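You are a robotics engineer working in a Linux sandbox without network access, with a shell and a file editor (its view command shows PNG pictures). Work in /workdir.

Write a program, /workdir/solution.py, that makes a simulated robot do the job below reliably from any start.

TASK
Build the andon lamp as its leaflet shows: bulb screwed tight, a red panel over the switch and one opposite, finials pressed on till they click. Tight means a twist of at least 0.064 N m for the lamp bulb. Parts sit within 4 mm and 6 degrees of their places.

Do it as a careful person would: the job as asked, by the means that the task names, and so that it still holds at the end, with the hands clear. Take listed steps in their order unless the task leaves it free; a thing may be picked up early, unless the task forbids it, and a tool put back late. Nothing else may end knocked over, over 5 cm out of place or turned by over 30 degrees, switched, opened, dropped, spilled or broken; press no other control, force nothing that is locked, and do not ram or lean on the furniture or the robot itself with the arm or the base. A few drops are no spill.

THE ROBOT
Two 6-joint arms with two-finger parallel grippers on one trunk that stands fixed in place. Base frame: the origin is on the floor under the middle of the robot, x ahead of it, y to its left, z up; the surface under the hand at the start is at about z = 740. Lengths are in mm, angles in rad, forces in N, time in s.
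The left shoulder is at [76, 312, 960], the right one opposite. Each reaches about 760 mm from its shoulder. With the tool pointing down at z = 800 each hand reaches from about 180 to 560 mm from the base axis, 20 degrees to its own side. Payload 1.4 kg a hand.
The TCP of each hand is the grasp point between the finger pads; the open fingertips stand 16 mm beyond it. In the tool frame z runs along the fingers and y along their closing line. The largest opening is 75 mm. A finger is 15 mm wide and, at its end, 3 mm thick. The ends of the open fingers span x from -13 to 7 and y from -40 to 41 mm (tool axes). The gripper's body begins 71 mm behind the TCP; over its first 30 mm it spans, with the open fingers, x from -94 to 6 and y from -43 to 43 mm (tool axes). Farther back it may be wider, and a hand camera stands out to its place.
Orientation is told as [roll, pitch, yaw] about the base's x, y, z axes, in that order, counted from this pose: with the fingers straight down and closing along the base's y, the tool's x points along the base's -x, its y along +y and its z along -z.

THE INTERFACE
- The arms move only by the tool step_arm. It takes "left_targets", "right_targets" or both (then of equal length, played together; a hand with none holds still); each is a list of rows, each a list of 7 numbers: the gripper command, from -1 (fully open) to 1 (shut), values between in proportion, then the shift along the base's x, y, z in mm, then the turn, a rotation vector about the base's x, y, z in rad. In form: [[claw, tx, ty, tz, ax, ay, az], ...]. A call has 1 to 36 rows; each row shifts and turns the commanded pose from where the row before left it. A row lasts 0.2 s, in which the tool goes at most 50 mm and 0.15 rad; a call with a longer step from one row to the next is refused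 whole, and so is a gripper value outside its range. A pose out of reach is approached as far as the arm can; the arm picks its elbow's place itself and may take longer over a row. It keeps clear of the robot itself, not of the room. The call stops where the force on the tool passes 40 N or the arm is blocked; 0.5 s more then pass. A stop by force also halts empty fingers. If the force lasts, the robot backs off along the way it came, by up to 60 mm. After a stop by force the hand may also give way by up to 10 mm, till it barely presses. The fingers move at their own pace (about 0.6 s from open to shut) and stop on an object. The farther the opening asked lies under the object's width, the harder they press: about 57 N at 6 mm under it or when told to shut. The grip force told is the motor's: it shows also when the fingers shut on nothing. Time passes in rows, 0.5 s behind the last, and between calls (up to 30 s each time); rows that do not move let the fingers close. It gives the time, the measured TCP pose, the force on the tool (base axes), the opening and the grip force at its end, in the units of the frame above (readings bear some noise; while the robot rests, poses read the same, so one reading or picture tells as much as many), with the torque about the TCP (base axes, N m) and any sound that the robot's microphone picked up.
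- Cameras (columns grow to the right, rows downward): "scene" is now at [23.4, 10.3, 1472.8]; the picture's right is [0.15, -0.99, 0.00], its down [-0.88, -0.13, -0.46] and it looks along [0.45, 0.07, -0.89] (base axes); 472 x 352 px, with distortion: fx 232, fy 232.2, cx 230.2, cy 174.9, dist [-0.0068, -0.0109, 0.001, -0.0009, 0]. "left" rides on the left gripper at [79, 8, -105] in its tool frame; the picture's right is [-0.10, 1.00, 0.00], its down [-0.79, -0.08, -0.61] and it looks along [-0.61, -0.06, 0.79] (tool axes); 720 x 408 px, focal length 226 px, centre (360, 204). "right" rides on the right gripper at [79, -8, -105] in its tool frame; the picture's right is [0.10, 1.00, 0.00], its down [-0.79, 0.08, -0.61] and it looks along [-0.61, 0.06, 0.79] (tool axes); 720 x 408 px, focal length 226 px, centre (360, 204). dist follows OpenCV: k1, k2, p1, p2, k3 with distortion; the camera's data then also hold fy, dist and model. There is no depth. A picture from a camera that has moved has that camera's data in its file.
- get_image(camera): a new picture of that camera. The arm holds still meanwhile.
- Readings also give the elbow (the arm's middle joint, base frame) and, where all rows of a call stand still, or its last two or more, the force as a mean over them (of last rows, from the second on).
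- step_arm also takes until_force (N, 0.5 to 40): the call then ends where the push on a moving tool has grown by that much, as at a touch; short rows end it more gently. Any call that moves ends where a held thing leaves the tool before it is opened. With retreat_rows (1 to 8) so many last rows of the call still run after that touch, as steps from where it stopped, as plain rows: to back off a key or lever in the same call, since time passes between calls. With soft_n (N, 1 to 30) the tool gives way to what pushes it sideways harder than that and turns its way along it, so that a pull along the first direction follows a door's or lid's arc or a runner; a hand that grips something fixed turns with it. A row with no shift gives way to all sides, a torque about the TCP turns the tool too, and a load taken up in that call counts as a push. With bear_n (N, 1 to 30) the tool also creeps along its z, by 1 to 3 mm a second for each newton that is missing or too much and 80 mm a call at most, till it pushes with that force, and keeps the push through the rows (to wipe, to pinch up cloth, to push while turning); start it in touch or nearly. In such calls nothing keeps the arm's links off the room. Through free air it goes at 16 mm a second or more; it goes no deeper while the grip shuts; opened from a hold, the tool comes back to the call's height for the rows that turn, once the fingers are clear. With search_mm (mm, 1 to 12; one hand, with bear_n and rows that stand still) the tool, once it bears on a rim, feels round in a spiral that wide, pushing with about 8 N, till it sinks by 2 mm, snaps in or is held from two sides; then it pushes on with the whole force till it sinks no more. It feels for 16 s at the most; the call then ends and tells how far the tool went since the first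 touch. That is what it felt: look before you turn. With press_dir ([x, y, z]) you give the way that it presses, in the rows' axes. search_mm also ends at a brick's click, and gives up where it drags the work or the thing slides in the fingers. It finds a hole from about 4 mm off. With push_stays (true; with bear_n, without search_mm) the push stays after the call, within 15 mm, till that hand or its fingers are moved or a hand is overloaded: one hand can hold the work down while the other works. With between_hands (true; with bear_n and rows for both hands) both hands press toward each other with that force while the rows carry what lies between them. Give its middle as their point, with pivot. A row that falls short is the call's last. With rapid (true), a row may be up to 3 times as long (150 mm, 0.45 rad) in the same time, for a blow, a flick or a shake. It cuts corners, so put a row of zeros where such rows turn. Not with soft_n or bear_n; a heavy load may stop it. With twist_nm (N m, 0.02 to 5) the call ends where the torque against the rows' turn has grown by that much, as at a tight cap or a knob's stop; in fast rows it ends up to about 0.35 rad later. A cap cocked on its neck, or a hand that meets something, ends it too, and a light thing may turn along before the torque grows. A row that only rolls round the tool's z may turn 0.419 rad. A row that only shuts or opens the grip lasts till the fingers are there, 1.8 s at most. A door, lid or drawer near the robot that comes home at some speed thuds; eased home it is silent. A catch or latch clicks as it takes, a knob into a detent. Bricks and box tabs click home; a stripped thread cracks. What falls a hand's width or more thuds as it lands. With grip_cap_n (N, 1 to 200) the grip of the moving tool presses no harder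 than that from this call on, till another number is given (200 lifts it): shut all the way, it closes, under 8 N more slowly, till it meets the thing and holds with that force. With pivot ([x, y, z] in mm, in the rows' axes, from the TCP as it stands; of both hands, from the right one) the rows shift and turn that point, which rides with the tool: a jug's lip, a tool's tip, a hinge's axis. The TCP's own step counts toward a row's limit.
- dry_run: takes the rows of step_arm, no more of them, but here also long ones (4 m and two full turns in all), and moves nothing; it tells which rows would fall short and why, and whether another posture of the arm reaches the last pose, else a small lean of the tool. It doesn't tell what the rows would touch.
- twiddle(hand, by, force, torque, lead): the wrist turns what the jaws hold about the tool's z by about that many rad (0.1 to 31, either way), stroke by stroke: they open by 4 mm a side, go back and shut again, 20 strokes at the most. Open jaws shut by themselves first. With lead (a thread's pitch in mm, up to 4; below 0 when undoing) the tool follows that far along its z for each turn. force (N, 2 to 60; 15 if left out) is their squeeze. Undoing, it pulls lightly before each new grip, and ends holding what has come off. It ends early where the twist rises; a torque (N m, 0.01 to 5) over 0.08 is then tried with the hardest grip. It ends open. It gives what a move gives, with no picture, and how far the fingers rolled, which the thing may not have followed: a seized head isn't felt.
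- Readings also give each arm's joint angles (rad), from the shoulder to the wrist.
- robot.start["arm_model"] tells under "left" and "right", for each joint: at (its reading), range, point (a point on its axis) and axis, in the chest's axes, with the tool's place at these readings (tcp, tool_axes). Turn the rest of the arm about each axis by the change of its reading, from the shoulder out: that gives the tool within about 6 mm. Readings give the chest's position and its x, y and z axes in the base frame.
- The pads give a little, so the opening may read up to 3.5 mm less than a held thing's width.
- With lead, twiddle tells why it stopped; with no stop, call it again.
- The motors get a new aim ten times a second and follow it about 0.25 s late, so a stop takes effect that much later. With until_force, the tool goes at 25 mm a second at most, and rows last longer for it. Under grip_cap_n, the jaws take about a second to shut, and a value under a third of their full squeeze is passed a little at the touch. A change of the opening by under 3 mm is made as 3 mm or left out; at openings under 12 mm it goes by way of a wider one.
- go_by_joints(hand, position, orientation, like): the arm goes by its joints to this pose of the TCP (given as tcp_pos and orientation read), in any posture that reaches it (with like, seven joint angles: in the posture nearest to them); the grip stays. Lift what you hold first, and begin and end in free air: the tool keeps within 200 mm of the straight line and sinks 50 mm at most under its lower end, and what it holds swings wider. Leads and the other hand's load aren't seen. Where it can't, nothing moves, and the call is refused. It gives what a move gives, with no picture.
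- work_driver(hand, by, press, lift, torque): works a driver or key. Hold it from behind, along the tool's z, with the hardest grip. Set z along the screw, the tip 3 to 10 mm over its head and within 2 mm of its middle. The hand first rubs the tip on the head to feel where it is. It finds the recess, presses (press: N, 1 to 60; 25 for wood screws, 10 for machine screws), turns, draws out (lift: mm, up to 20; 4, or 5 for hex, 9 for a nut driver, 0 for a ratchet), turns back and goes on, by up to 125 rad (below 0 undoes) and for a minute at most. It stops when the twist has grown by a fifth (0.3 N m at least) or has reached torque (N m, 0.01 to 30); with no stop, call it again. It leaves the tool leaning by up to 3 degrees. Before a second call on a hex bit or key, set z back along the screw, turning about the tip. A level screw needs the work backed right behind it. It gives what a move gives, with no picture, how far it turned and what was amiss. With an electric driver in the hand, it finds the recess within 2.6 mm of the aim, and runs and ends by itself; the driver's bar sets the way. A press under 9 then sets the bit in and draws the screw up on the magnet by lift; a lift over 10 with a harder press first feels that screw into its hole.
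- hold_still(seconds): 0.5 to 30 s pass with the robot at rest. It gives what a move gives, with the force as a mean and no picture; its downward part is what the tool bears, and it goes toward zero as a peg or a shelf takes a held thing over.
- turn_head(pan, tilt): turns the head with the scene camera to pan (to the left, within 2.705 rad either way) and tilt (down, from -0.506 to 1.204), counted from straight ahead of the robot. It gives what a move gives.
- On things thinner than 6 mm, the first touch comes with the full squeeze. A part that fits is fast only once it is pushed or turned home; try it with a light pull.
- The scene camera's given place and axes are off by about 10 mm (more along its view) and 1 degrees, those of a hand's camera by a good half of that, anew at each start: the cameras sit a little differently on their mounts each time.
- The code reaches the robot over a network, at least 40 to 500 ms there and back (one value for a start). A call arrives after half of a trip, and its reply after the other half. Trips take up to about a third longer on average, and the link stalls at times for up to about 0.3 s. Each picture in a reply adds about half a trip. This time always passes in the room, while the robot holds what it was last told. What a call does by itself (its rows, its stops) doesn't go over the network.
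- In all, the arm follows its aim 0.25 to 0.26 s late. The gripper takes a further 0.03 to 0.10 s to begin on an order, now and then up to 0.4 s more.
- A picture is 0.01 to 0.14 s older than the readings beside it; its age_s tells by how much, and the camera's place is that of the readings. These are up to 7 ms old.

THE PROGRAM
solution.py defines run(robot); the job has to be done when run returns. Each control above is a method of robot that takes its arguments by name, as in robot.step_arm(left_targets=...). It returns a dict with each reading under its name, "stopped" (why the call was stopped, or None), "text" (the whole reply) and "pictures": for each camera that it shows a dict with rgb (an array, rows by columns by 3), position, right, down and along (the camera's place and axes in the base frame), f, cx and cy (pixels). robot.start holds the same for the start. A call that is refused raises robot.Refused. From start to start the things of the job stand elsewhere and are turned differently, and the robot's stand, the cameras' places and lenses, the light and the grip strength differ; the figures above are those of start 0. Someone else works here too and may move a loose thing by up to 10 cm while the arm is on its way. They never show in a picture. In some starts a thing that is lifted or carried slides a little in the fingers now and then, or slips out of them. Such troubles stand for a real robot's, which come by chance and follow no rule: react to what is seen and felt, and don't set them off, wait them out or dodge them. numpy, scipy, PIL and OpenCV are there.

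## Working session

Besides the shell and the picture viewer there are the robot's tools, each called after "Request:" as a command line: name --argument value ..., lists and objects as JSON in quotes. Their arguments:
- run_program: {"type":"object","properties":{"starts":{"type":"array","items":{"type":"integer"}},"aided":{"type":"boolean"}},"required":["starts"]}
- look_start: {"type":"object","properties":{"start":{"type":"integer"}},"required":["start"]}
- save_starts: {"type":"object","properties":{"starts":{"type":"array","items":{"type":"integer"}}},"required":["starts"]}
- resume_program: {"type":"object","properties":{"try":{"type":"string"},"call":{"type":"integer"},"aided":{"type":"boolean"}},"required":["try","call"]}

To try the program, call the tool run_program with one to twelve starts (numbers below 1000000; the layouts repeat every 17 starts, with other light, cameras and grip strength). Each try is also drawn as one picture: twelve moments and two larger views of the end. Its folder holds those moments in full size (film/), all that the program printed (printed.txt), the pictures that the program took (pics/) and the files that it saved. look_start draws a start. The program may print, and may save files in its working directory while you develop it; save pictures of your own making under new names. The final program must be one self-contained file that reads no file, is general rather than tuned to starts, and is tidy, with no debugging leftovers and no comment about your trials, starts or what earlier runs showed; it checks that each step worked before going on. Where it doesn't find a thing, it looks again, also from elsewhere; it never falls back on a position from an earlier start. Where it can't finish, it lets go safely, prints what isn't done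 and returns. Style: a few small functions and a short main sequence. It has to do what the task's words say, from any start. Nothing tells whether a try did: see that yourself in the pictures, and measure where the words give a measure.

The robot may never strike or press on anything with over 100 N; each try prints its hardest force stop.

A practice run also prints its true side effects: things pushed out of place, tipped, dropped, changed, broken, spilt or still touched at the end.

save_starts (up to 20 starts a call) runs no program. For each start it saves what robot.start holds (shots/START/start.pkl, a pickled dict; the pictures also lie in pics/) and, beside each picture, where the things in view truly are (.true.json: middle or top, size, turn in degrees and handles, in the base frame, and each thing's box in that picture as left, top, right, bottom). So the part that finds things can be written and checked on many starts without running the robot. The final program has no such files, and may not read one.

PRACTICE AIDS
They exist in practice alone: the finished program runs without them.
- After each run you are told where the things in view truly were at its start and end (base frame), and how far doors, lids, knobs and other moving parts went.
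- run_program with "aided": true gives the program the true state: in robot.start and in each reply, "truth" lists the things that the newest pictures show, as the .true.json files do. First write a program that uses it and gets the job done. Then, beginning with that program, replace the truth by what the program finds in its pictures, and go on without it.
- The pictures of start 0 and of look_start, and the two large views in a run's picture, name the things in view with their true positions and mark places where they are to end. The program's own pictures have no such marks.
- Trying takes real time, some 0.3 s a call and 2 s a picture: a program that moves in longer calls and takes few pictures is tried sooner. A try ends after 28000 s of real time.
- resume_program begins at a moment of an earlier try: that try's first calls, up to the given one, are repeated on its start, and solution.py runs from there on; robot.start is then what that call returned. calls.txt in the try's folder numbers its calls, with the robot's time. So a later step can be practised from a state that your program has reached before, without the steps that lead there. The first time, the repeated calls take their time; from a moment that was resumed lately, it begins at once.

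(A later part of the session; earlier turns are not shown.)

```bash
cd /workdir && wc -l src/*.py && cat src/m_handle.py
```

```text
   140 src/a_geometry.py
    93 src/b_parts.py
   262 src/c_vision.py
    49 src/d_kinematics.py
   231 src/e_arm.py
   145 src/f_room.py
   220 src/g_bench.py
    56 src/h_find.py
   228 src/i_detect.py
   218 src/j_plan.py
    56 src/k_seats.py
   146 src/l_survey.py
   458 src/m_handle.py
   127 src/p_job.py
    18 src/z_main.py
  2447 total


# ---------------------------------------------------------------- taking and setting down

STILL, FINGER_GIVE = np.zeros(3), 5.0
JUST_TAKEN = np.array([0.8, 0.3, 0.8, 0.01, 0.012, 0.01])
SLIPPED = np.array([2, 0.5, 1.5, 0.02, 0.12, 0.02])
EDGE_ON = np.array([0.8, 0.3, 0.8, 0.01, 0.005, 0.01])
LET_GO = np.array([3, 3, 5, 0.12, 0.12, 0.05])
HOME = np.array([0.4, 0.4, 0.5, 0.005, 0.005, 0.01])
ROCKING = np.array([[0, 68, 0], [-68, 0, 0], 0 * Z, X, Y, 0 * Z]) * 0.008
WOBBLY = ROCKING @ ROCKING.T + np.diag(STANDING ** 2) / 2


def nearest_alike(kind, T, other):
    poses = T @ spin(2, np.arange(0, 2 * np.pi, 0.02)) if kind in ROUND else alike(kind, T)
    poses = np.r_[poses, poses @ UPSIDE_DOWN] if kind in REVERSIBLE else poses
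    return poses[(poses[:, :3, :3] * other[:3, :3]).sum((1, 2)).argmax()]


def confirm(bench, arm, part):
    """Corrects the pose of a thing by a picture from where the hand begins its approach."""
    if part is bench.base:
        if bench.look(arm).lamp_amiss:
            raise Setback("the base is not where it was")
        return
    before = part.pose  #dbg
    view = bench.look(arm, [part])
    print("  seen", round(view.quality, 2), round(part.share, 2), round(part.length), mm(gap(before, part.pose)))  #dbg
    if part.share < 0.42 and part.length > 40 and part.unseen < 2:
        part.doubted, part.unseen = True, part.unseen + 1
        raise Setback(f"the {part.kind} is not where it was")


def close_in(arm, tool):
    """Brings the open fingers round a thing, leading the aim by what they fall short; tells whether they got there."""
    arm.glide(tool, shake=True)
    goal = arm.aim
    for tolerance in (1.5, 3, 4.5):
        if tolerance < norm(gap(tool, arm.tool)[:3]) < 12:
            print("  short", mm(gap(tool, arm.tool)), arm.force)  #dbg
            arm.play(arm.aim + 0.7 * (goal - arm.q) + np.r_[SHAKE[-1:], SHAKE])
    there = norm(gap(tool, arm.tool)[:3]) < 6
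    arm.aim = arm.q if there else arm.aim
    return there


def grip(bench, move, shut=True):
    """Comes to a thing along the fingers, and shuts them on it; gives the pose that the tool was to have."""
    arm, hold, part = move.arm, move.hold, move.part
    if move.cost == np.inf:
        raise Setback("no grasp reaches the part")
    arm.claw = claw_for(hold["width"] + SPARE)
    back = slid(-hold["approach"], Z)
    bench.travel(arm, arm.reachable(part.pose @ hold["tool"] @ back))
    confirm(bench, arm, part)
    tool = part.pose @ hold["tool"]
    shift = norm(gap(arm.tool, tool @ back)[:3])
    if shift > 30:
        raise Setback(f"the {part.kind} has moved")
    if shift > 2:
        arm.settle(tool @ back, tries=1)
    try:
        if not close_in(arm, tool):
            raise Setback(f"the fingers do not get round the {part.kind}")
        print("  at grasp", mm(gap(tool, arm.tool)), arm.force, true(part.kind, part.pose[:3, 3]))  #dbg
        if shut:
            arm.set_fingers(0, grip_cap_n=15 if part.kind == "bulb" else 200)
            print("  shut", arm.width, hold["width"], arm.reply[arm.name + "_gripper_force"], mm(gap(tool, arm.tool)), arm.force)  #dbg
            if not max(hold["narrow"] - 3.8, 1.2) < arm.width < hold["width"] + 2.5:
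                raise Setback(f"the fingers missed the {part.kind}")
    except Setback:
        part.doubted = part is not bench.base
        arm.balked.append(arm.angles(tool)[0])
        let_go(arm, hold)
        raise
    return tool


def take(bench, move):
    """Picks a part up with the grasp of a move."""
    arm, part, tool = move.arm, move.part, grip(bench, move)
    offset, lift = (inv(arm.tool) @ tool)[:3, 3] * [1, 0, 1], part.lift
    arm.way_back = Move(0, part, arm, move.hold, part.pose)
    part.pose, part.cover = pose(offset) @ inv(move.hold["tool"]), np.diag(SEEN_TWICE ** 2)
    part.landmark, part.lift, part.unseen, part.balks = False, LIFT, 0, 9 * (move.hold["width"] > move.hold["narrow"])
    arm.held, arm.taken, arm.approach, arm.grip = part, part.pose, move.hold["approach"], arm.width
    arm.glide(raised(arm.tool, lift + 8))


def let_go(arm, hold):
    """Takes the strain off the hand, opens it and draws it back."""
    arm.play([(arm.aim + arm.q) / 2, arm.q])
    arm.set_fingers(hold["width"] + SPARE)
    if arm.held:
        arm.held.pose, arm.held = arm.tool @ arm.held.pose, None
    tool, back = arm.tool, hold["approach"] + 4
    arm.feel(tool, tool[:3, 3], [(0, STILL, STILL, Z), (3 + int(back / 9), -back * tool[:3, 2], STILL, Z)])
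    print("  back", mm(gap(tool @ slid(-back, Z), arm.tool)))  #dbg


def grasp_fit(bench, arm, view, spread, swing=0.0, sunk=0.0):
    """The held part fitted to a picture; it may have swung about the pads or sunk between them by about so much."""
    tool = arm.tool
    T, hinge = raised(tool @ arm.taken, -sunk / 2), tool[:3, 1]
    ways = np.c_[block_diag(tool[:3, :3], tool[:3, :3]) * spread, sunk * np.r_[Z, STILL],
                 swing * np.r_[np.cross(hinge, T[:3, 3] - apply(tool, 9 * Z)), hinge]]
    return fitted(arm.held.kind, T, ways @ ways.T, [view], bench.bodies())


def check_grasp(bench, arm, view):
    """Finds where the held part sits in the fingers now."""
    part, fit = arm.held, functools.partial(grasp_fit, bench, arm, view)
    if "panel" in part.kind:
        swing = 0.08 * (part.balks > 1)
        firm, slipped = fit(EDGE_ON, swing), fit(EDGE_ON, swing, 4)
        moved = (firm.pose - slipped.pose)[2, 3] > 3.2 and slipped.share > firm.share - 0.03
        if max(firm.share, slipped.share) < 0.45:
            slipped = fit(EDGE_ON, 0.5, 4)
            moved = slipped.share > firm.share + 0.15
    else:
        swing, firm, slipped = 0, fit(JUST_TAKEN), fit(SLIPPED, sunk=4)
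        moved = slipped.share > max(firm.share + 0.1, 0.4)
    print("  grasp", moved, round(firm.share, 2), round(slipped.share, 2), round(firm.length), mm(gap(arm.tool @ arm.taken, firm.pose)), mm(gap(arm.tool @ arm.taken, slipped.pose)))  #dbg
    part.pose = inv(arm.tool) @ (slipped if moved else firm).pose
    arm.taken = part.pose if moved or swing else arm.taken


def put_down(bench, move):
    """Sets the held part down on the board."""
    arm, part = move.arm, move.part
    bench.travel(arm, arm.reachable(raised(move.goal, LIFT) @ inv(part.pose)))
    check_grasp(bench, arm, bench.look(arm))
    arm.glide(raised(move.goal, -2) @ inv(part.pose), shake=True)
    let_go(arm, move.hold)
    if move.rest is not None:
        part.pose, part.rest, part.doubted = move.ends, move.rest, True


def slide_base(bench, goal):
    """Pinches the wall of the battery pocket, and slides the bare base over the board."""
    move = best_move(bench, bench.base, first_holds(bench, bench.base), goal[None], 0)
    arm, _ = move.arm, grip(bench, move)
    tool, middle, aim, moved = arm.tool, bench.base.pose[:3, 3], STILL, np.eye(4)
    end = goal[:3, 3] + FINGER_GIVE * unit(goal[:3, 3] - middle)
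    try:
        for _ in range(4):
            left = (end - apply(moved, middle)) * [1, 1, 0]
            if norm(left) > 3:
                arm.feel(tool, tool[:3, 3], [(0, aim, STILL, -Z), (4 + int(norm(left) / 3), aim + left, STILL, -Z),
                                             (4, aim + left, STILL, -Z)])
                aim, step = aim + left, gap(tool, arm.tool) * [1, 1, 0, 0, 0, 1]
                moved = nudged(tool, step) @ inv(tool)
                print("  slid", mm(gap(tool, arm.tool)), arm.force, arm.width)  #dbg
    finally:
        bench.move_lamp(moved)
        bench.lamp_cover = bench.lamp_cover + np.diag(NUDGED ** 2) * 6
        let_go(arm, move.hold)
    bench.look(arm)
    print("  base", mm(twist(moved))[[0, 1, 5]], mm(twist(bench.base.pose))[[0, 1, 5]])  #dbg


# ---------------------------------------------------------------- putting parts in

def line_up(bench, arm, seat, goal):
    """Brings the held part just over its seat, by the pictures; gives the pose in which it is seated."""
    part, posts = arm.held, [post.part for post in seat.posts]
    height = seat.entry + HOVER
    target = nearest_alike(part.kind, seat.pose, goal)
    bench.travel(arm, arm.reachable(pose(seat.aside()) @ raised(target, height) @ inv(part.pose)))
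    for count in range(4):
        view = bench.look(arm, posts)
        if view.lamp_amiss:
            raise Setback("the lamp is not where it was")
        check_grasp(bench, arm, view)
        target = nearest_alike(part.kind, seat.pose, goal)
        miss = gap(arm.tool @ part.pose, raised(target, height))
        print("  over", round(view.quality, 2), view.lamp, mm(miss), "lamp", mm(twist(bench.base.pose))[[0, 1, 5]], "seat", (seat.pose - bench.base.pose @ seat.local)[:2, 3], [round(float(p.share), 2) for p in posts], true(part.kind, (arm.tool @ part.pose)[:3, 3]))  #dbg
        if norm(miss[:2]) < 6 and norm(miss[2:] * [1, 150, 150, 150]) < 8:
            return target
        if norm(miss[:2]) > 30:
            break
        arm.settle(raised(target, height) @ inv(part.pose), tries=1)
    raise Setback(f"the {part.kind} does not come into line with its seat")


def height_over(arm, target):
    return (arm.tool @ arm.held.pose - target)[2, 3]


def way_in(arm, seat, mouth):
    """The corner with which the held part leads into the mouth of its seat, and the turn that dips that corner."""
    tool, foot = mouth @ inv(arm.held.pose), foot_of(arm.held, mouth)
    leads = np.array([(a, b, 0) for a, b in CORNERS]) * (seat.slopes > 0)
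    axes = seat.base.pose[:3, :3].T
    leans = np.cross(Z, (leads * seat.slopes) @ axes)
    reach = arm.angles(np.array([pose(foot, lean) @ pose(-foot) @ tool for lean in leans]))[1]
    pick = (reach.clip(None, 0.08) + RANDOM.uniform(0, 0.04, 4)).argmax()
    return leads[pick] @ axes, leans[pick]


def poise(arm, mouth, shift, lean):
    """Holds the part a little over the pose in which it first touches the mouth of its seat, and gives that pose."""
    foot = foot_of(arm.held, mouth)
    rim = pose(foot + shift, lean) @ pose(-foot) @ mouth
    arm.settle(raised(rim, 9) @ inv(arm.held.pose), 1.5)
    print("  near", mm(gap(raised(rim, 9), arm.tool @ arm.held.pose)), shift)  #dbg
    return rim


def work(arm, T, steps):
    """Works the held part through steps about the pose T; gives how high above that pose it ends."""
    arm.feel(T @ inv(arm.held.pose), foot_of(arm.held, T), steps)
    print("  work", mm(gap(T, arm.tool @ arm.held.pose)), steps[-1][3], arm.force, arm.torque * 100, said(arm.reply))  #dbg
    return height_over(arm, T)


def into_hole(arm, seat, mouth):
    """Sets a part on the rim of its hole, takes its height in the fingers from that touch, and sweeps a corner in."""
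    part, (lead, lean) = arm.held, way_in(arm, seat, mouth)
    back = -lead * (3.8 if seat.kind == "post" else 2.6)
    height = work(arm, poise(arm, mouth, back, lean), [(0, 9 * Z, STILL, STILL), (6, -2 * Z, STILL, STILL),
                                                       (5, -2 * Z, STILL, -3 * Z), (3, -2 * Z, STILL, -3 * Z)])
    slip = inv(arm.tool) @ raised(arm.tool, min(-height, 3))
    part.pose, arm.taken = slip @ part.pose, slip @ arm.taken
    return work(arm, mouth, [(0, back - Z, lean, -3 * Z), (10, lead - Z, lean, lead - 3 * Z),
                             (6, -2 * Z, STILL, 0.5 * lead - 3 * Z), (8, -4 * Z, STILL, -3 * Z)]) < -3.5


def into_grooves(arm, seat, mouth):
    """Dips a panel's near corner, and wags it across the groove till it drops; then the far corner likewise."""
    again = arm.held.balks > 2
    mouth = pose(RANDOM.normal(0, 1.2) * again * mouth[:3, 1]) @ mouth
    lead, wag = -mouth[:3, 0] * np.sign(mouth[:3, 0] @ arm.tool[:3, :3] @ [0.3, 0, 1]), mouth[:3, 1]
    back, lean = -1.3 * lead, 0.07 * np.cross(Z, lead)
    poise(arm, mouth, back, lean)
    steps = [(0, back + 9 * Z, lean, STILL), (6, back - Z, lean, STILL), (3, back - Z + 3 * wag, lean, -0.5 * Z),
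             (5, back - Z - 3 * wag, lean, -0.8 * Z), (3, -Z, lean, 0.3 * lead - 0.8 * Z),
             (4, lead - Z + 2.5 * wag, 0.7 * lean, 0.7 * lead - Z),
             (5, lead - Z - 2.5 * wag, 0.3 * lean, 0.7 * lead - 1.5 * Z),
             (5, 2 * wag - Z, STILL, 0.3 * lead - 2 * Z), (5, -2 * Z, STILL, -2 * Z)]
    deeper = [(0, -2 * Z, STILL, -2 * Z), (7, -15 * Z, STILL, -Z), (4, -15 * Z, STILL, -Z)]
    height = work(arm, mouth, steps)
    return height < (3 if again else -4) and work(arm, mouth, deeper) < max(-10, height - 6)


def onto_pins(arm, seat, mouth):
    """Lowers a rail or a finial onto the pins, whose tips lead it."""
    poise(arm, mouth, STILL, STILL)
    steps = [(0, 9 * Z, STILL, STILL), (6, -Z, STILL, STILL), (5, -Z, STILL, STILL), (5, -7 * Z, STILL, STILL),
             (4, -11 * Z, STILL, -Z), (6, -min(15, seat.entry + 3) * Z, STILL, -Z)]
    return work(arm, mouth, steps) < -min(7.5, seat.entry - 3)


def slide_down(arm, target, drop):
    """Wiggles the held part down its seat till it is this high above it, or sinks no more."""
    sway, push = 1.5 * target[:3, 0] * ("panel" in arm.held.kind), 0.5
    while push < 6 and height_over(arm, target) > drop + 0.5:
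        before = height_over(arm, target)
        heights = np.linspace(before, max(before - 15 if before < 55 else 45, drop - 2), 5)
        rows, sides = 2 + int(before - heights[-1]) // 16, np.array([0, 1, -1, 1, -1]) * (before < 55)
        steps = [(rows * (k > 0), heights[k] * Z, STILL, sides[k] * sway - push * Z) for k in range(5)]
        after = work(arm, target, steps + [(4, heights[-1] * Z, STILL, -push * Z)])
        push += 2 * (after > heights[-1] + 3) + 3 * (after > before - 1)


def is_in(arm, seat, target, drop):
    """Whether the held part has sunk deep enough to be let go, and a panel has stayed in line with its grooves."""
    off = gap(target, arm.tool @ arm.held.pose)[:3]
    if "panel" in seat.kind:
        return off[2] < drop + 11 and abs(off @ target[:3, 1]) < 5
    return off[2] < min(drop + seat.entry / 2, seat.entry - 3)


@contextlib.contextmanager
def through_stops(arm):
    """Lets the work go on after the arm was stopped, unless it has lost what it held."""
    try:
        yield
    except Setback:
        if arm.lost_hold():
            raise


def back_out(arm, seat, target, over):
    """Lifts the held part straight out of its seat, or else back to the joint angles over it; tells if it came free."""
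    with through_stops(arm):
        arm.play([arm.q])
        for pull in (0, 2, 4):
            height = height_over(arm, target)
            top = max(height, seat.entry + HOVER)
            arm.feel(raised(arm.tool, -height), foot_of(arm.held, target),
                     [(0, height * Z, STILL, STILL), (6 + int(top - height) // 5, top * Z, STILL, pull * Z)])
            if height_over(arm, target) > seat.entry + 3:
                return True
    with through_stops(arm):
        arm.move([over], shake=False)
    return height_over(arm, target) > seat.entry


def check_seat(bench, arm, seat, part):
    """Looks whether a part that was let go sits in its seat, from more sides as long as that isn't plain."""
    left, part.pose = part.pose, nearest_alike(part.kind, seat.pose, part.pose)
    part.rest, part.seated = None, True
    views = [bench.look(arm)]
    for last in (False, False, True):
        home, amiss = (fitted(part.kind, T, spread, views[-2:], bench.bodies([part]))
                       for T, spread in ((part.pose, HOME), (left, LET_GO)))
        off = gap(nearest_alike(part.kind, part.pose, amiss.pose), amiss.pose)
        margin = 0.15 if norm(off[:3]) < 16 else 0.04
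        astray = amiss.share > max(home.share + margin, 0.55) and (norm(off[:3]) > 3.5 or norm(off[3:]) > 0.1)
        print("  check", round(views[-1].quality, 2), round(home.share, 2), round(home.length), mm(gap(part.pose, home.pose)), round(amiss.share, 2), round(amiss.length), mm(off), true(part.kind, part.pose[:3, 3]))  #dbg
        if not astray and (max(home.share, amiss.share) > 0.3 if last else home.share > 0.5 and home.length > 50):
            seat.part, part.landmark = part, part.kind == "post"
            part.cover = WOBBLY if part.landmark else part.cover
            return
        views += [] if last else close_view(bench, part, views)
    part.pose, part.seated, part.doubted, part.lift = amiss.pose, False, True, max(LIFT, seat.entry + HOVER)
    raise Setback(f"the {part.kind} does not sit in its seat")


def put_in(bench, seat, move):
    """Sets the held part into its seat."""
    arm, part, drop = move.arm, move.part, (move.goal - seat.pose)[2, 3]
    enter = into_grooves if "panel" in seat.kind else onto_pins if seat.posts else into_hole
    part.balks += 1
    target, over = line_up(bench, arm, seat, move.goal), arm.q
    bench.lamp_cover, arm.heard = bench.lamp_cover + np.diag(NUDGED ** 2), ""
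    with through_stops(arm):
        if enter(arm, seat, raised(target, seat.entry)):
            slide_down(arm, target, drop)
    seat.fast |= seat.kind == "finial" and snapped(arm)
    if not (is_in(arm, seat, target, drop) or snapped(arm)) and back_out(arm, seat, target, over):
        raise Setback(f"the {part.kind} does not go in")
    let_go(arm, move.hold)
    check_seat(bench, arm, seat, part)


# ---------------------------------------------------------------- pressing a finial on

FINIAL_HEAD, NEST_WIDTH, NEST_DEPTH = 1.4 * Z, 9.5, 22.2


def snapped(arm):
    return "snap" in arm.heard or "click" in arm.heard


def pressing_move(bench, finial, pinch):
    """A way for an arm to press hard on a finial: in a pinch, or with its round head nested between the fingertips."""
    options = []
    for arm in bench.arms:
        holds = grasps("finial")[grasps("finial")["middle"][:, 2] < 0]
        if not pinch:
            along = holds["tool"][:, :3, 2]
            holds["tool"][:, :3, 3], holds["width"] = FINIAL_HEAD - NEST_DEPTH * along, NEST_WIDTH - SPARE
            holds["price"] += 60 * (along[:, 2] + 0.92).clip(0)
        q, reach = arm.angles(finial.pose @ holds["tool"])
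        holds = holds[reach > 0]
        holds["price"] += (38 - arm.strength(q[reach > 0])).clip(0)
        options += [(arm, holds)] * bool(len(holds))
    return best_move(bench, finial, options, finial.pose[None], 0)


def press_finial(bench, seat):
    """Presses a finial that sits on its pin ever harder till it snaps on; a pinch is surer, the nest stronger."""
    pinch, seat.presses = seat.presses % 3 == 0, seat.presses + 1
    move = pressing_move(bench, seat.part, pinch)
    arm, _ = move.arm, grip(bench, move, pinch)
    tool, foot, arm.heard = arm.tool, foot_of(seat.part, seat.part.pose), ""
    bench.lamp_cover, strength = bench.lamp_cover + np.diag(NUDGED ** 2), arm.strength(arm.q[None])[0]
    print("  pressing", arm.name, pinch, round(move.cost, 1), np.degrees(np.arccos(-tool[2, 2])).round(), strength)  #dbg
    try:
        for push in np.linspace(4, min(strength, 30) if pinch else min(strength + 3, 37), 12).clip(4):
            sunk = (arm.tool - tool)[2, 3] * Z
            arm.feel(tool, foot, [(0, sunk, STILL, (3 - push) * Z), (5, sunk, STILL, -push * Z)])
            print("  press", round(push), mm(gap(tool, arm.tool)), arm.force, arm.width, said(arm.reply))  #dbg
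            if snapped(arm) or norm(gap(tool, arm.tool)[:3]) > 20:
                break
        arm.feel(tool, foot, [(0, sunk, STILL, -push * Z), (7, -Z, STILL, STILL)])
    finally:
        seat.fast, arm.aim = snapped(arm), arm.q
        let_go(arm, move.hold)
    if not seat.fast:
        raise Setback("the finial does not snap on")


# ---------------------------------------------------------------- screwing the bulb in

BULB_WIDTH, BULB_SQUEEZE, BULB_TWIST, PITCH, BULB_DOWN = 32, 12, 0.1, 2.7, RECESS_FLOOR + 41


def longest_stroke(bench, middle):
    """The arm that can turn farthest round the bulb, the pose at which it begins, and the angle."""
    angles, strokes = np.linspace(0, -4 * np.pi, 145), []
    for arm, tilt in itertools.product(bench.arms, np.linspace(-0.9, 0.9, 9)):
        tools = pose(middle) @ spin(2, angles) @ spin(1, tilt) @ TOOL_DOWN @ slid(-8, Z)
        q, reach = arm.angles(np.stack([tools, tools @ slid(-45, Z)]))
        room = arm_clearance(arm, q[0], bench.obstacles(t for t in bench.things if t.kind == "bulb"), BULB_WIDTH + SPARE)
        good = (reach[0] > 0.06) & (room > 4) & np.r_[True, abs(np.diff(q[0], axis=0)).max(1) < 0.3]
        for first in np.flatnonzero(good[:72] & (reach[1, :72] > 0.02)):
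            count = np.r_[good[first:first + 28], False].argmin()
            worth = -angles[count - 1] - abs(tilt) + 2 * reach[0, first:first + count].min().clip(None, 0.2)
            strokes.append((worth, arm, tools[first], -angles[count - 1]))
    if not strokes:
        raise Setback("no hand can turn the bulb")
    return max(strokes, key=lambda stroke: stroke[0])[1:]


def turn_stroke(arm, tool, middle, angle):
    """Turns the bulb by one stroke, pressing it down meanwhile; tells how far, and whether the twist stopped it."""
    rows, push, tight = 4 + int(angle / 0.1), -6 * Z, False
    arm.set_fingers(0, grip_cap_n=BULB_SQUEEZE)
    try:
        if abs(arm.width - BULB_WIDTH) > 4:
            raise Setback("the fingers missed the bulb")
        arm.feel(tool, middle, [(0, STILL, STILL, STILL), (4, STILL, STILL, push)])
        arm.feel(tool, middle, [(0, STILL, STILL, push), (rows, STILL, -angle * Z, push)], twist_nm=BULB_TWIST)
        arm.feel(tool, middle, [(0, STILL, -angle * Z, push), (4, STILL, -angle * Z, -Z)])
    except Setback:
        tight = "torque grew" in (arm.reply["stopped"] or "")
        if not tight:
            raise
    finally:
        print("  stroke", tight, mm(gap(tool, arm.tool)), arm.width, arm.force, arm.torque * 100, said(arm.reply)[:60])  #dbg
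        arm.set_fingers(BULB_WIDTH + SPARE + 6)
    arm.move([arm.aim])
    turned = (1 - gap(tool, arm.tool)[5]) % (2 * np.pi) - 1
    arm.feel(tool, middle, [(0, STILL, -turned * Z, STILL), (5 + int(turned / 0.13), STILL, STILL, STILL),
                            (5, STILL, STILL, STILL)])
    return turned, tight


def screw_bulb(bench, seat):
    """Screws the bulb in, stroke by stroke, till it is down its thread and the twist has stopped two strokes running."""
    bulb = seat.part
    arm, tool, angle = longest_stroke(bench, apply(bulb.pose, 7 * Z))
    print("  strokes", arm.name, angle, tool[2, 2])  #dbg
    tool, stops = pose(-bulb.pose[:3, 3]) @ tool, 0
    arm.claw = claw_for(BULB_WIDTH + SPARE)
    bench.travel(arm, arm.reachable(pose(bulb.pose[:3, 3]) @ tool @ slid(-45, Z)))
    if bench.look(arm).lamp_amiss:
        raise Setback("the lamp is not where it was")
    arm.glide(pose(bulb.pose[:3, 3]) @ tool, shake=True)
    try:
        for _ in range(int(30 / angle) + 3):
            turned, tight = turn_stroke(arm, pose(bulb.pose[:3, 3]) @ tool, apply(bulb.pose, 7 * Z), angle)
            sunk = min(turned * PITCH / (2 * np.pi), bulb.pose[2, 3] - BULB_DOWN)
            bulb.pose, stops = raised(bulb.pose, -sunk), (stops + 1) * tight
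            bench.lamp_cover = bench.lamp_cover + np.diag(NUDGED ** 2)
            bench.look(arm)
            print("  bulb", round(turned, 2), bulb.pose[2, 3].round(1), mm(twist(bench.base.pose))[[0, 1, 5]], true("bulb", 0 * Z), true("holder", 0 * Z))  #dbg
            seat.fast = stops > 1 and turned < 0.5 and bulb.pose[2, 3] < BULB_DOWN + PITCH
            if seat.fast:
                return
    finally:
        bulb.doubted = not seat.fast
        arm.glide(pose(bulb.pose[:3, 3]) @ tool @ slid(-45, Z))
    raise Setback("the bulb does not get tight")
```

```bash
cd /workdir && cat src/e_arm.py src/p_job.py src/z_main.py
```

```text
# ---------------------------------------------------------------- one arm

OPEN = 75.0
SHAKE = np.outer([20, -17, 14, -11, 8, -5, 2, 0], [0.6, 1.7, -1.2, 1.2, 1, 0.9]) / 1000
# Errors of an arm: its stand, joint zeros, sag per joint, tool offset, and play in the joints.
STAND, ZERO, SAG, TIP, PLAY = (slice(6 * i, 6 * i + 6) for i in range(5))
ERROR_SPREAD = np.r_[15, 15, 10, np.array([10, 10, 12, 5, 4, 3, 50, 45, 50, 1, 4, 4, 7, 4, 1]) / 1000,
                     0.6, 0.6, 0.6, np.array([3, 3, 3, 2.6, 1.1, 1, 1.5, 2, 1.6]) / 1000]
STIFFNESS = np.array([80, 80, 80, 10, 10, 10]) * 1000.0
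USUAL_SAG, BACKLASH = np.array([[0, 8, 4, 10, 0, 0], [0, 0, 0, 1.8, 2.6, 0.8]]) / 1000


class Setback(Exception):
    """A step did not work out, and may be tried again."""


def gravity_loads(side, q):
    """Roughly how hard gravity turns each joint, on a scale of one."""
    def height(angles):
        return apply_each(links(side, angles)[2], np.array([-40.0, 0, -110]))[..., 2]

    sinking = (height(q)[..., None] - height(q[..., None, :] + 1e-4 * np.eye(6))) / 1e-4
    return sinking / [400, 400, 250, 130, 60, 20]


def apply_each(T, points):
    return (T[..., :3, :3] @ points[..., None])[..., 0] + T[..., :3, 3]


def foot_of(part, T):
    return apply(T, part.shape.points[:, 2].min() * Z)


def claw_for(width):
    return float(np.clip(1 - 2 * width / OPEN, -1, 1))


def paces(rows):
    """Shares of the way after each row of a move that starts and ends gently."""
    count = int(rows) + 3 if rows > 0.5 else 1
    pace = np.minimum(np.arange(1, count + 1), np.arange(count, 0, -1)).clip(0, 3)
    return np.cumsum(pace) / pace.sum()


class Arm:
    """Moves one arm, and keeps an estimate of how its true pose differs from its readings."""

    def __init__(self, robot, name):
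        self.robot, self.name, self.side = robot, name, 1 if name == "left" else -1
        self.stand = np.eye(4)
        self.errors, self.cover = np.zeros(30), np.diag(ERROR_SPREAD ** 2)
        right, along = (unit(np.array([a, b * self.side, c])) * s for a, b, c, s in
                        ((-0.098, 0.995, 0, self.side), (-0.609, -0.06, 0.791, 1)))
        self.mount = frame(right, np.cross(along, right), along, [79, 8 * self.side, -104.5])
        self.fingers = [Shape(finger_solids(s, s == self.side)) for s in (1, -1)]
        self.palm = Shape(palm_solids(self.side))
        self.held, self.claw, self.heard = None, -1.0, ""
        self.refused, self.balked = [], []
        self.read(robot.start)
        self.aim = self.seen_at = self.q

    def read(self, reply):
        tool = pose(reply[self.name + "_tcp_pos"],
                    Rotation.from_euler("xyz", reply[self.name + "_orientation"]).as_rotvec())
        self.q = joint_angles(self.side, tool @ TOOL_DOWN)
        self.width, self.reply = reply[self.name + "_grip_width"], reply
        self.heard += reply.get("heard", "")
        self.force, self.torque = (np.array(reply[self.name + key]) for key in ("_ft_force", "_torque"))

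    def slack(self, q, errors):
        load = gravity_loads(self.side, q)
        return errors[ZERO] + errors[PLAY] + (USUAL_SAG + errors[SAG]) * load + BACKLASH * np.tanh(8 * load)

    def footing(self, errors):
        """The robot's frame in the world, as this arm has it."""
        return pose(*errors[STAND].reshape(2, 3)) @ self.stand

    def frames(self, q, errors=None):
        """True poses of forearm, wrist and tool in the world, at readings q."""
        e = self.errors if errors is None else errors
        forearm, wrist, tool = links(self.side, q + self.slack(q, e))
        return self.footing(e) @ np.stack([forearm, wrist, tool @ pose(*e[TIP].reshape(2, 3))], -3)

    @property
    def tool(self):
        return self.frames(self.q)[2]

    def angles(self, T):
        """Readings that put the tool at the poses T, and how far inside the reach they are."""
        true = joint_angles(self.side, inv(self.footing(self.errors)) @ T @ inv(pose(*self.errors[TIP].reshape(2, 3))))
        q = true - self.slack(true - self.slack(true, self.errors), self.errors)
        missed = norm(self.frames(q)[..., 2, :3, 3] - T[..., :3, 3], axis=-1)
        return q, reach_left(q) - missed / 300

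    def rough_reach(self, T):
        q = joint_angles(self.side, inv(self.stand) @ T)
        return np.where(q[..., 2] > FOREARM_BEND + 1e-3, reach_left(q), -1)

    def doubt(self):
        """Covariance of the tool's pose, and the gain that turns a correction of it into errors."""
        kept = np.ones(30)
        kept[PLAY] = np.exp(-abs(self.q - self.seen_at).max() / 0.4 - 0.02)
        self.errors, self.seen_at = self.errors * kept, self.q
        self.cover = self.cover * np.outer(kept, kept) + np.diag((1 - kept ** 2) * ERROR_SPREAD ** 2)
        H = slopes(lambda step: self.frames(self.q, self.errors + step)[2], 30)
        spread = H @ self.cover @ H.T
        return spread, self.cover @ H.T @ inv(spread)

    def learn(self, correction, narrowing, gain):
        self.errors = self.errors + gain @ correction
        self.cover = self.cover - gain @ narrowing @ gain.T

    def hand(self, width=None):
        """The gripper's bodies in the tool's frame."""
        half = (self.width if width is None else width) / 2
        return [(self.fingers[0], pose(half * Y)), (self.fingers[1], pose(-half * Y)),
                (self.palm, np.eye(4)), (MOTOR, np.eye(4))]

    def lost_hold(self):
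        return self.held is not None and self.width < max(self.grip - 9, min(self.grip / 2, 9))

    def picture(self):
        return View(self.robot.get_image(camera=self.name)["pictures"][self.name])

    def steps(self, path):
        tools = links(self.side, np.array(path))[2]
        return np.array([gap(a, b) for a, b in zip(tools, tools[1:])])

    def play(self, path, **options):
        """Sends joint angles as rows."""
        stops = [self.aim, *np.clip(path, LOWEST, HIGHEST)]
        steps = self.steps(stops)
        counts = np.maximum(norm(steps[:, :3], axis=1) / 48, norm(steps[:, 3:], axis=1) / 0.14).astype(int) + 1
        path = [q for a, b, n in zip(stops, stops[1:], counts) for q in np.linspace(a, b, n + 1)[1:]]
        for first in range(0, len(path), 36):
            part = np.array(path[first:first + 36])
            rows = [[self.claw, *map(float, step)] for step in self.steps(np.r_[[self.aim], part])]
            self.read(self.robot.step_arm(**{self.name + "_targets": rows}, **options))
            self.aim = part[-1]
            short = "out of reach" in self.reply["text"]
            if "robot's body" in self.reply["text"] or "leant on" in self.reply["text"]:
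                self.refused.append(path[-1])
            if self.reply["stopped"] or short or self.lost_hold() or abs(self.q - self.aim)[:3].max() > 0.3:
                self.aim = self.q
                raise Setback(f"the {self.name} arm was stopped: {self.reply['stopped'] or 'it fell short'}")

    def eased(self, start, end, speed):
        """Joint angles for each row of a smooth move at about this many mm a second."""
        steps = self.steps(np.linspace(start, end, 11))
        rows = 10 * max(norm(steps[:, :3], axis=1).max() / min(0.2 * speed, 45),
                        norm(steps[:, 3:], axis=1).max() / min(0.001 * speed, 0.135))
        return list(start + np.outer(paces(rows), end - start))

    def move(self, stops, shake=True):
        """Moves through joint angles in free air; a fading shake at the end frees the joints of their friction."""
        path = [q for a, b in zip([self.aim] + list(stops), stops) for q in self.eased(a, b, 200)]
        self.play(path + list(path[-1] + SHAKE) * shake)
        if shake:
            self.aim = self.q

    def leaned(self, T):
        """Like angles; but to spare wrist and elbow, the tool leans about its point or the foot of what it holds."""
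        q, reach = self.angles(T)
        point = pose(foot_of(self.held, self.held.pose)) if self.held else np.eye(4)
        for _ in range(3):
            _, wrist, tool = np.moveaxis(self.frames(q), -3, 0)
            slack = (UPPER_ARM + FOREARM) * (1 - np.cos((q[..., 2] - FOREARM_BEND) / 2))
            stretch = (5 - slack + norm((tool - T)[..., :3, 3], axis=-1)) / 240
            lean = np.maximum(0.6 * (q[..., 3] - HIGHEST[3] + 0.025), stretch).clip(0, 0.06)
            if lean.any():
                T = T @ point
                T[..., :3, :3] = Rotation.from_rotvec(-lean[..., None] * wrist[..., :3, 1]).as_matrix() @ T[..., :3, :3]
                T = T @ inv(point)
                q, reach = self.angles(T)
        return q, reach

    def reachable(self, T, margin=-0.04):
        q, reach = self.leaned(T)
        if np.min(reach) < margin:
            raise Setback(f"out of the {self.name} arm's reach")
        return q

    def glide(self, T, shake=False, speed=80):
        """Moves the tool's aim straight to a pose."""
        start = self.frames(self.aim)[2]
        step = gap(start, T)
        shares = paces(5 * norm(step * [1, 1, 1, 150, 150, 150]) / speed)
        path = list(self.reachable(np.array([nudged(start, share * step) for share in shares])))
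        self.play(path + list(path[-1] + SHAKE) if shake else path)

    def settle(self, T, tolerance=1.0, tries=2):
        """Brings the tool straight to a pose in free air, as exactly as it can."""
        for _ in range(tries):
            self.glide(T, shake=True)
            self.aim, miss = self.q, gap(self.tool, T)
            if norm(miss[:3] * [1, 1, 0.5]) < tolerance:
                break

    def softness(self, q, point):
        """How far each joint gives at readings q[n], for each newton with which a point of the tool pushes."""
        moved = apply_each(self.frames(q[:, None] + 1e-4 * np.eye(7, 6, -1))[:, :, 2], point)
        return (moved[:, 1:] - moved[:, :1]) / 1e-4 / STIFFNESS[:, None]

    def strength(self, q):
        """How hard the fingertips can press down at readings q[n], before the aim leads too far for the robot."""
        pushes = np.arange(1, 41)
        aims = q - np.multiply.outer(pushes, self.softness(q, 13 * Z)[..., 2])
        tool, led = links(self.side, q)[2], links(self.side, aims)[2]
        shift, turn = norm((led - tool)[..., :3, 3], axis=-1), (led * tool)[..., :3, :3].sum((-1, -2))
        near = (shift < 140) & (turn > 1 + 2 * np.cos(0.465)) & (reach_left(aims) > -0.01)
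        return np.cumprod(near, axis=0).sum(0)

    def feel(self, T, point, steps, **options):
        """Works the tool through small steps about the pose T, with the joints trembling against their friction.

        Each step tells its number of rows, and the shift, the turn about the point and the push at the point
        that are reached by then.  The aim leads the soft joints by as much as they give under that push.
        """
        ends = np.cumsum([step[0] for step in steps])
        rows = np.arange(1, ends[-1] + 1)
        values = np.array([np.interp(rows, ends, column) for column in np.array([np.r_[s[1:]] for s in steps]).T]).T
        q = self.reachable(np.array([pose(point + v[:3], v[3:6]) @ pose(-point) @ T for v in values]), -0.12)
        give = np.einsum("njk,nk->nj", self.softness(q, apply(inv(T), point)), values[:, 6:])
        tremble = np.outer((-1) ** rows * np.minimum(1, (ends[-1] - rows) / 4), 0.7 * SHAKE[0])
        self.play(q + give + tremble, **options)

    def set_fingers(self, width, **options):
        self.claw = claw_for(width)
        self.play([self.aim], **options)


# ---------------------------------------------------------------- the steps of the job

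FINISHED_LAMP = Shape(box("dark", 150, 150, (0, 200)))
EASY_REACH, MOST_DRAWN, HARD_TO_TAKE = 437, 38, 10


def carry(bench, move, seat=None):
    """Carries a move out."""
    if move.cost == np.inf:
        raise Setback("no hand finds a way to do it")
    print("  move", move.part.kind, move.arm.name, round(move.cost, 1), move.part.pose[:3, 3], "to", move.goal[:3, 3], move.rest, np.degrees(np.arccos(-np.array([(T @ move.hold["tool"])[2, 2] for T in (move.part.pose, move.goal)]).clip(-1, 1))).round(), move.hold["width"].round())  #dbg
    if not move.arm.held:
        take(bench, move)
    if move.rest is None:
        put_in(bench, seat, move)
    else:
        put_down(bench, move)


def parts_for(bench, kind):
    """The parts of a kind that are still to go in; if none is known, the whole bench is searched."""
    def known():
        return [thing for thing in bench.things if thing.kind == kind and not thing.seated]

    if not known():
        look_round(bench, [kind], 0 * X, 700, (5, 3, 3, 3))
    if not known():
        raise Setback(f"no {kind} is in sight")
    return known()


def way_to_free(bench, part, move):
    """The move, or if that is dear, one that clears the way to the part."""
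    others = in_the_way(bench, part) if move.cost > 20 and not bench.held() else ()
    return cheapest(way_aside(bench, other, [part]) for other in others) if others else move


def next_move(bench, seat):
    """The best move towards filling a seat: into the seat, to a handier place, or out of the way."""
    held = bench.held()
    if held and held.kind != seat.kind:
        return way_aside(bench, held)
    parts = [held] if held else parts_for(bench, seat.kind)
    move = cheapest(seat.best_move(bench, part, first_holds(bench, part)) for part in parts)
    move.cost += 3 * held.balks if held else 0
    if move.cost > 9:
        move = cheapest([move] + [way_aside(bench, part) for part in parts])
    part = move.part or parts[RANDOM.integers(len(parts))]
    move = way_to_free(bench, part, move)
    part.doubted = move.cost == np.inf and not held and part.rest is not None
    return move


def fill(bench, seat):
    """One step towards a seat with its part in it and made fast; tells whether it is so."""
    catch_up(bench)
    if not seat.part:
        carry(bench, next_move(bench, seat), seat)
    elif not seat.fast:
        (screw_bulb if seat.kind == "bulb" else press_finial)(bench, seat)
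    return seat.part and seat.fast


def shut_in(bench, part, home):
    """Whether the lamp, as it will be when a part's turn comes, keeps the hands from that part."""
    if norm((part.pose - home)[:2, 3]) > 260 or part.balks > 4:
        return False
    order = [seat.kind for seat in bench.seats]
    gone = [t for t in bench.things if t.kind in order[:order.index(part.kind)]] + [part, bench.base]
    lamp = SHAPES["base"] if order.index(part.kind) < 3 else FINISHED_LAMP
    price = pick_price(bench, part, bench.obstacles(gone, [(lamp, home)]))
    bare = bench.obstacles(thing for thing in bench.things if thing.kind in HOLDS)
    return price > HARD_TO_TAKE and price >= pick_price(bench, part, bare) + 2


def make_room(bench):
    """One step towards a base within easy reach, with no part left where the lamp would shut it in."""
    catch_up(bench)
    if bench.held():
        return carry(bench, way_aside(bench, bench.held()))
    drawn = np.clip(np.mean([inv(arm.footing(arm.errors))[0, 3] for arm in bench.arms]) - EASY_REACH, 0, MOST_DRAWN)
    goal = home = pose(-drawn * (drawn > 15) * X)
    trapped = [part for part in bench.loose() if shut_in(bench, part, home)]
    for part in trapped:
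        bare = bench.obstacles([part, bench.base], [(SHAPES["base"], home)])
        if part.pose[0, 3] > 60 and abs(part.pose[1, 3]) < 130 and pick_price(bench, part, bare) > HARD_TO_TAKE / 2:
            goal = pose(-60 * X) @ home
    if norm((goal - bench.base.pose)[:2, 3]) > 7:
        track = Obstacles([(SHAPES["base"], goal), (SHAPES["base"], bench.base.pose)])
        for part in bench.loose():
            if track.clearance(part.shape, part.pose[None], 5)[0] < 12:
                return carry(bench, way_aside(bench, part))
        return slide_base(bench, goal)
    if trapped:
        part = trapped[0]
        move = way_to_free(bench, part, way_aside(bench, part))
        part.doubted, part.balks = move.cost == np.inf, part.balks + 1
        return carry(bench, move)
    return True


def stand_clear(bench):
    """Puts back what a hand still holds, and parks the arms."""
    for arm in sorted(bench.arms, key=lambda arm: arm.held is None):
        if arm.held:
            put_down(bench, arm.way_back)
        bench.travel(arm, PARKED, shake=False)
    return True


def persist(bench, name, tries, step, *details):
    """Repeats a step, through all setbacks, till it tells that it is done; tells whether it came to that."""
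    trouble = "it takes too many moves"
    for _ in range(tries):
        try:
            if step(bench, *details):
                return True
        except (Setback, bench.robot.Refused) as setback:
            print("  setback:", setback)  #dbg
            trouble = setback
        for arm in (arm for arm in bench.arms if arm.lost_hold()):
            bench.lose(arm.held, (arm.tool @ arm.held.pose)[:3, 3])
            arm.held = None
    print(f"Could not {name}: {trouble}.")
    return False


def run(robot):
    bench = Bench(robot)
    bench = resume(bench)  #dbg
    verbs = {"bulb": "screw in", "finial": "press on"}
    job = [(f"{verbs.get(seat.kind, 'put in')} a {seat.kind}", 20, fill, seat) for seat in bench.seats]
    steps = [("calibrate the cameras", 2, calibrate), ("find the board", 2, find_board)]
    steps += [("get a hand's bearings", 6, get_bearings, arm) for arm in bench.arms]
    steps += [("find the parts", 4, survey), ("make room", 20, make_room), *job]
    steps = steps[len(steps) - getattr(bench, "left", len(steps)):]  #dbg
    while steps and persist(bench, *steps[0]):
        steps.pop(0)
        checkpoint(bench, steps)  #dbg
    if steps:
        print("Not done:", ", ".join(name for name, *_ in steps[-len(job):]))
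    persist(bench, "draw the hands clear", 6, stand_clear)
    report(bench)  #dbg
```

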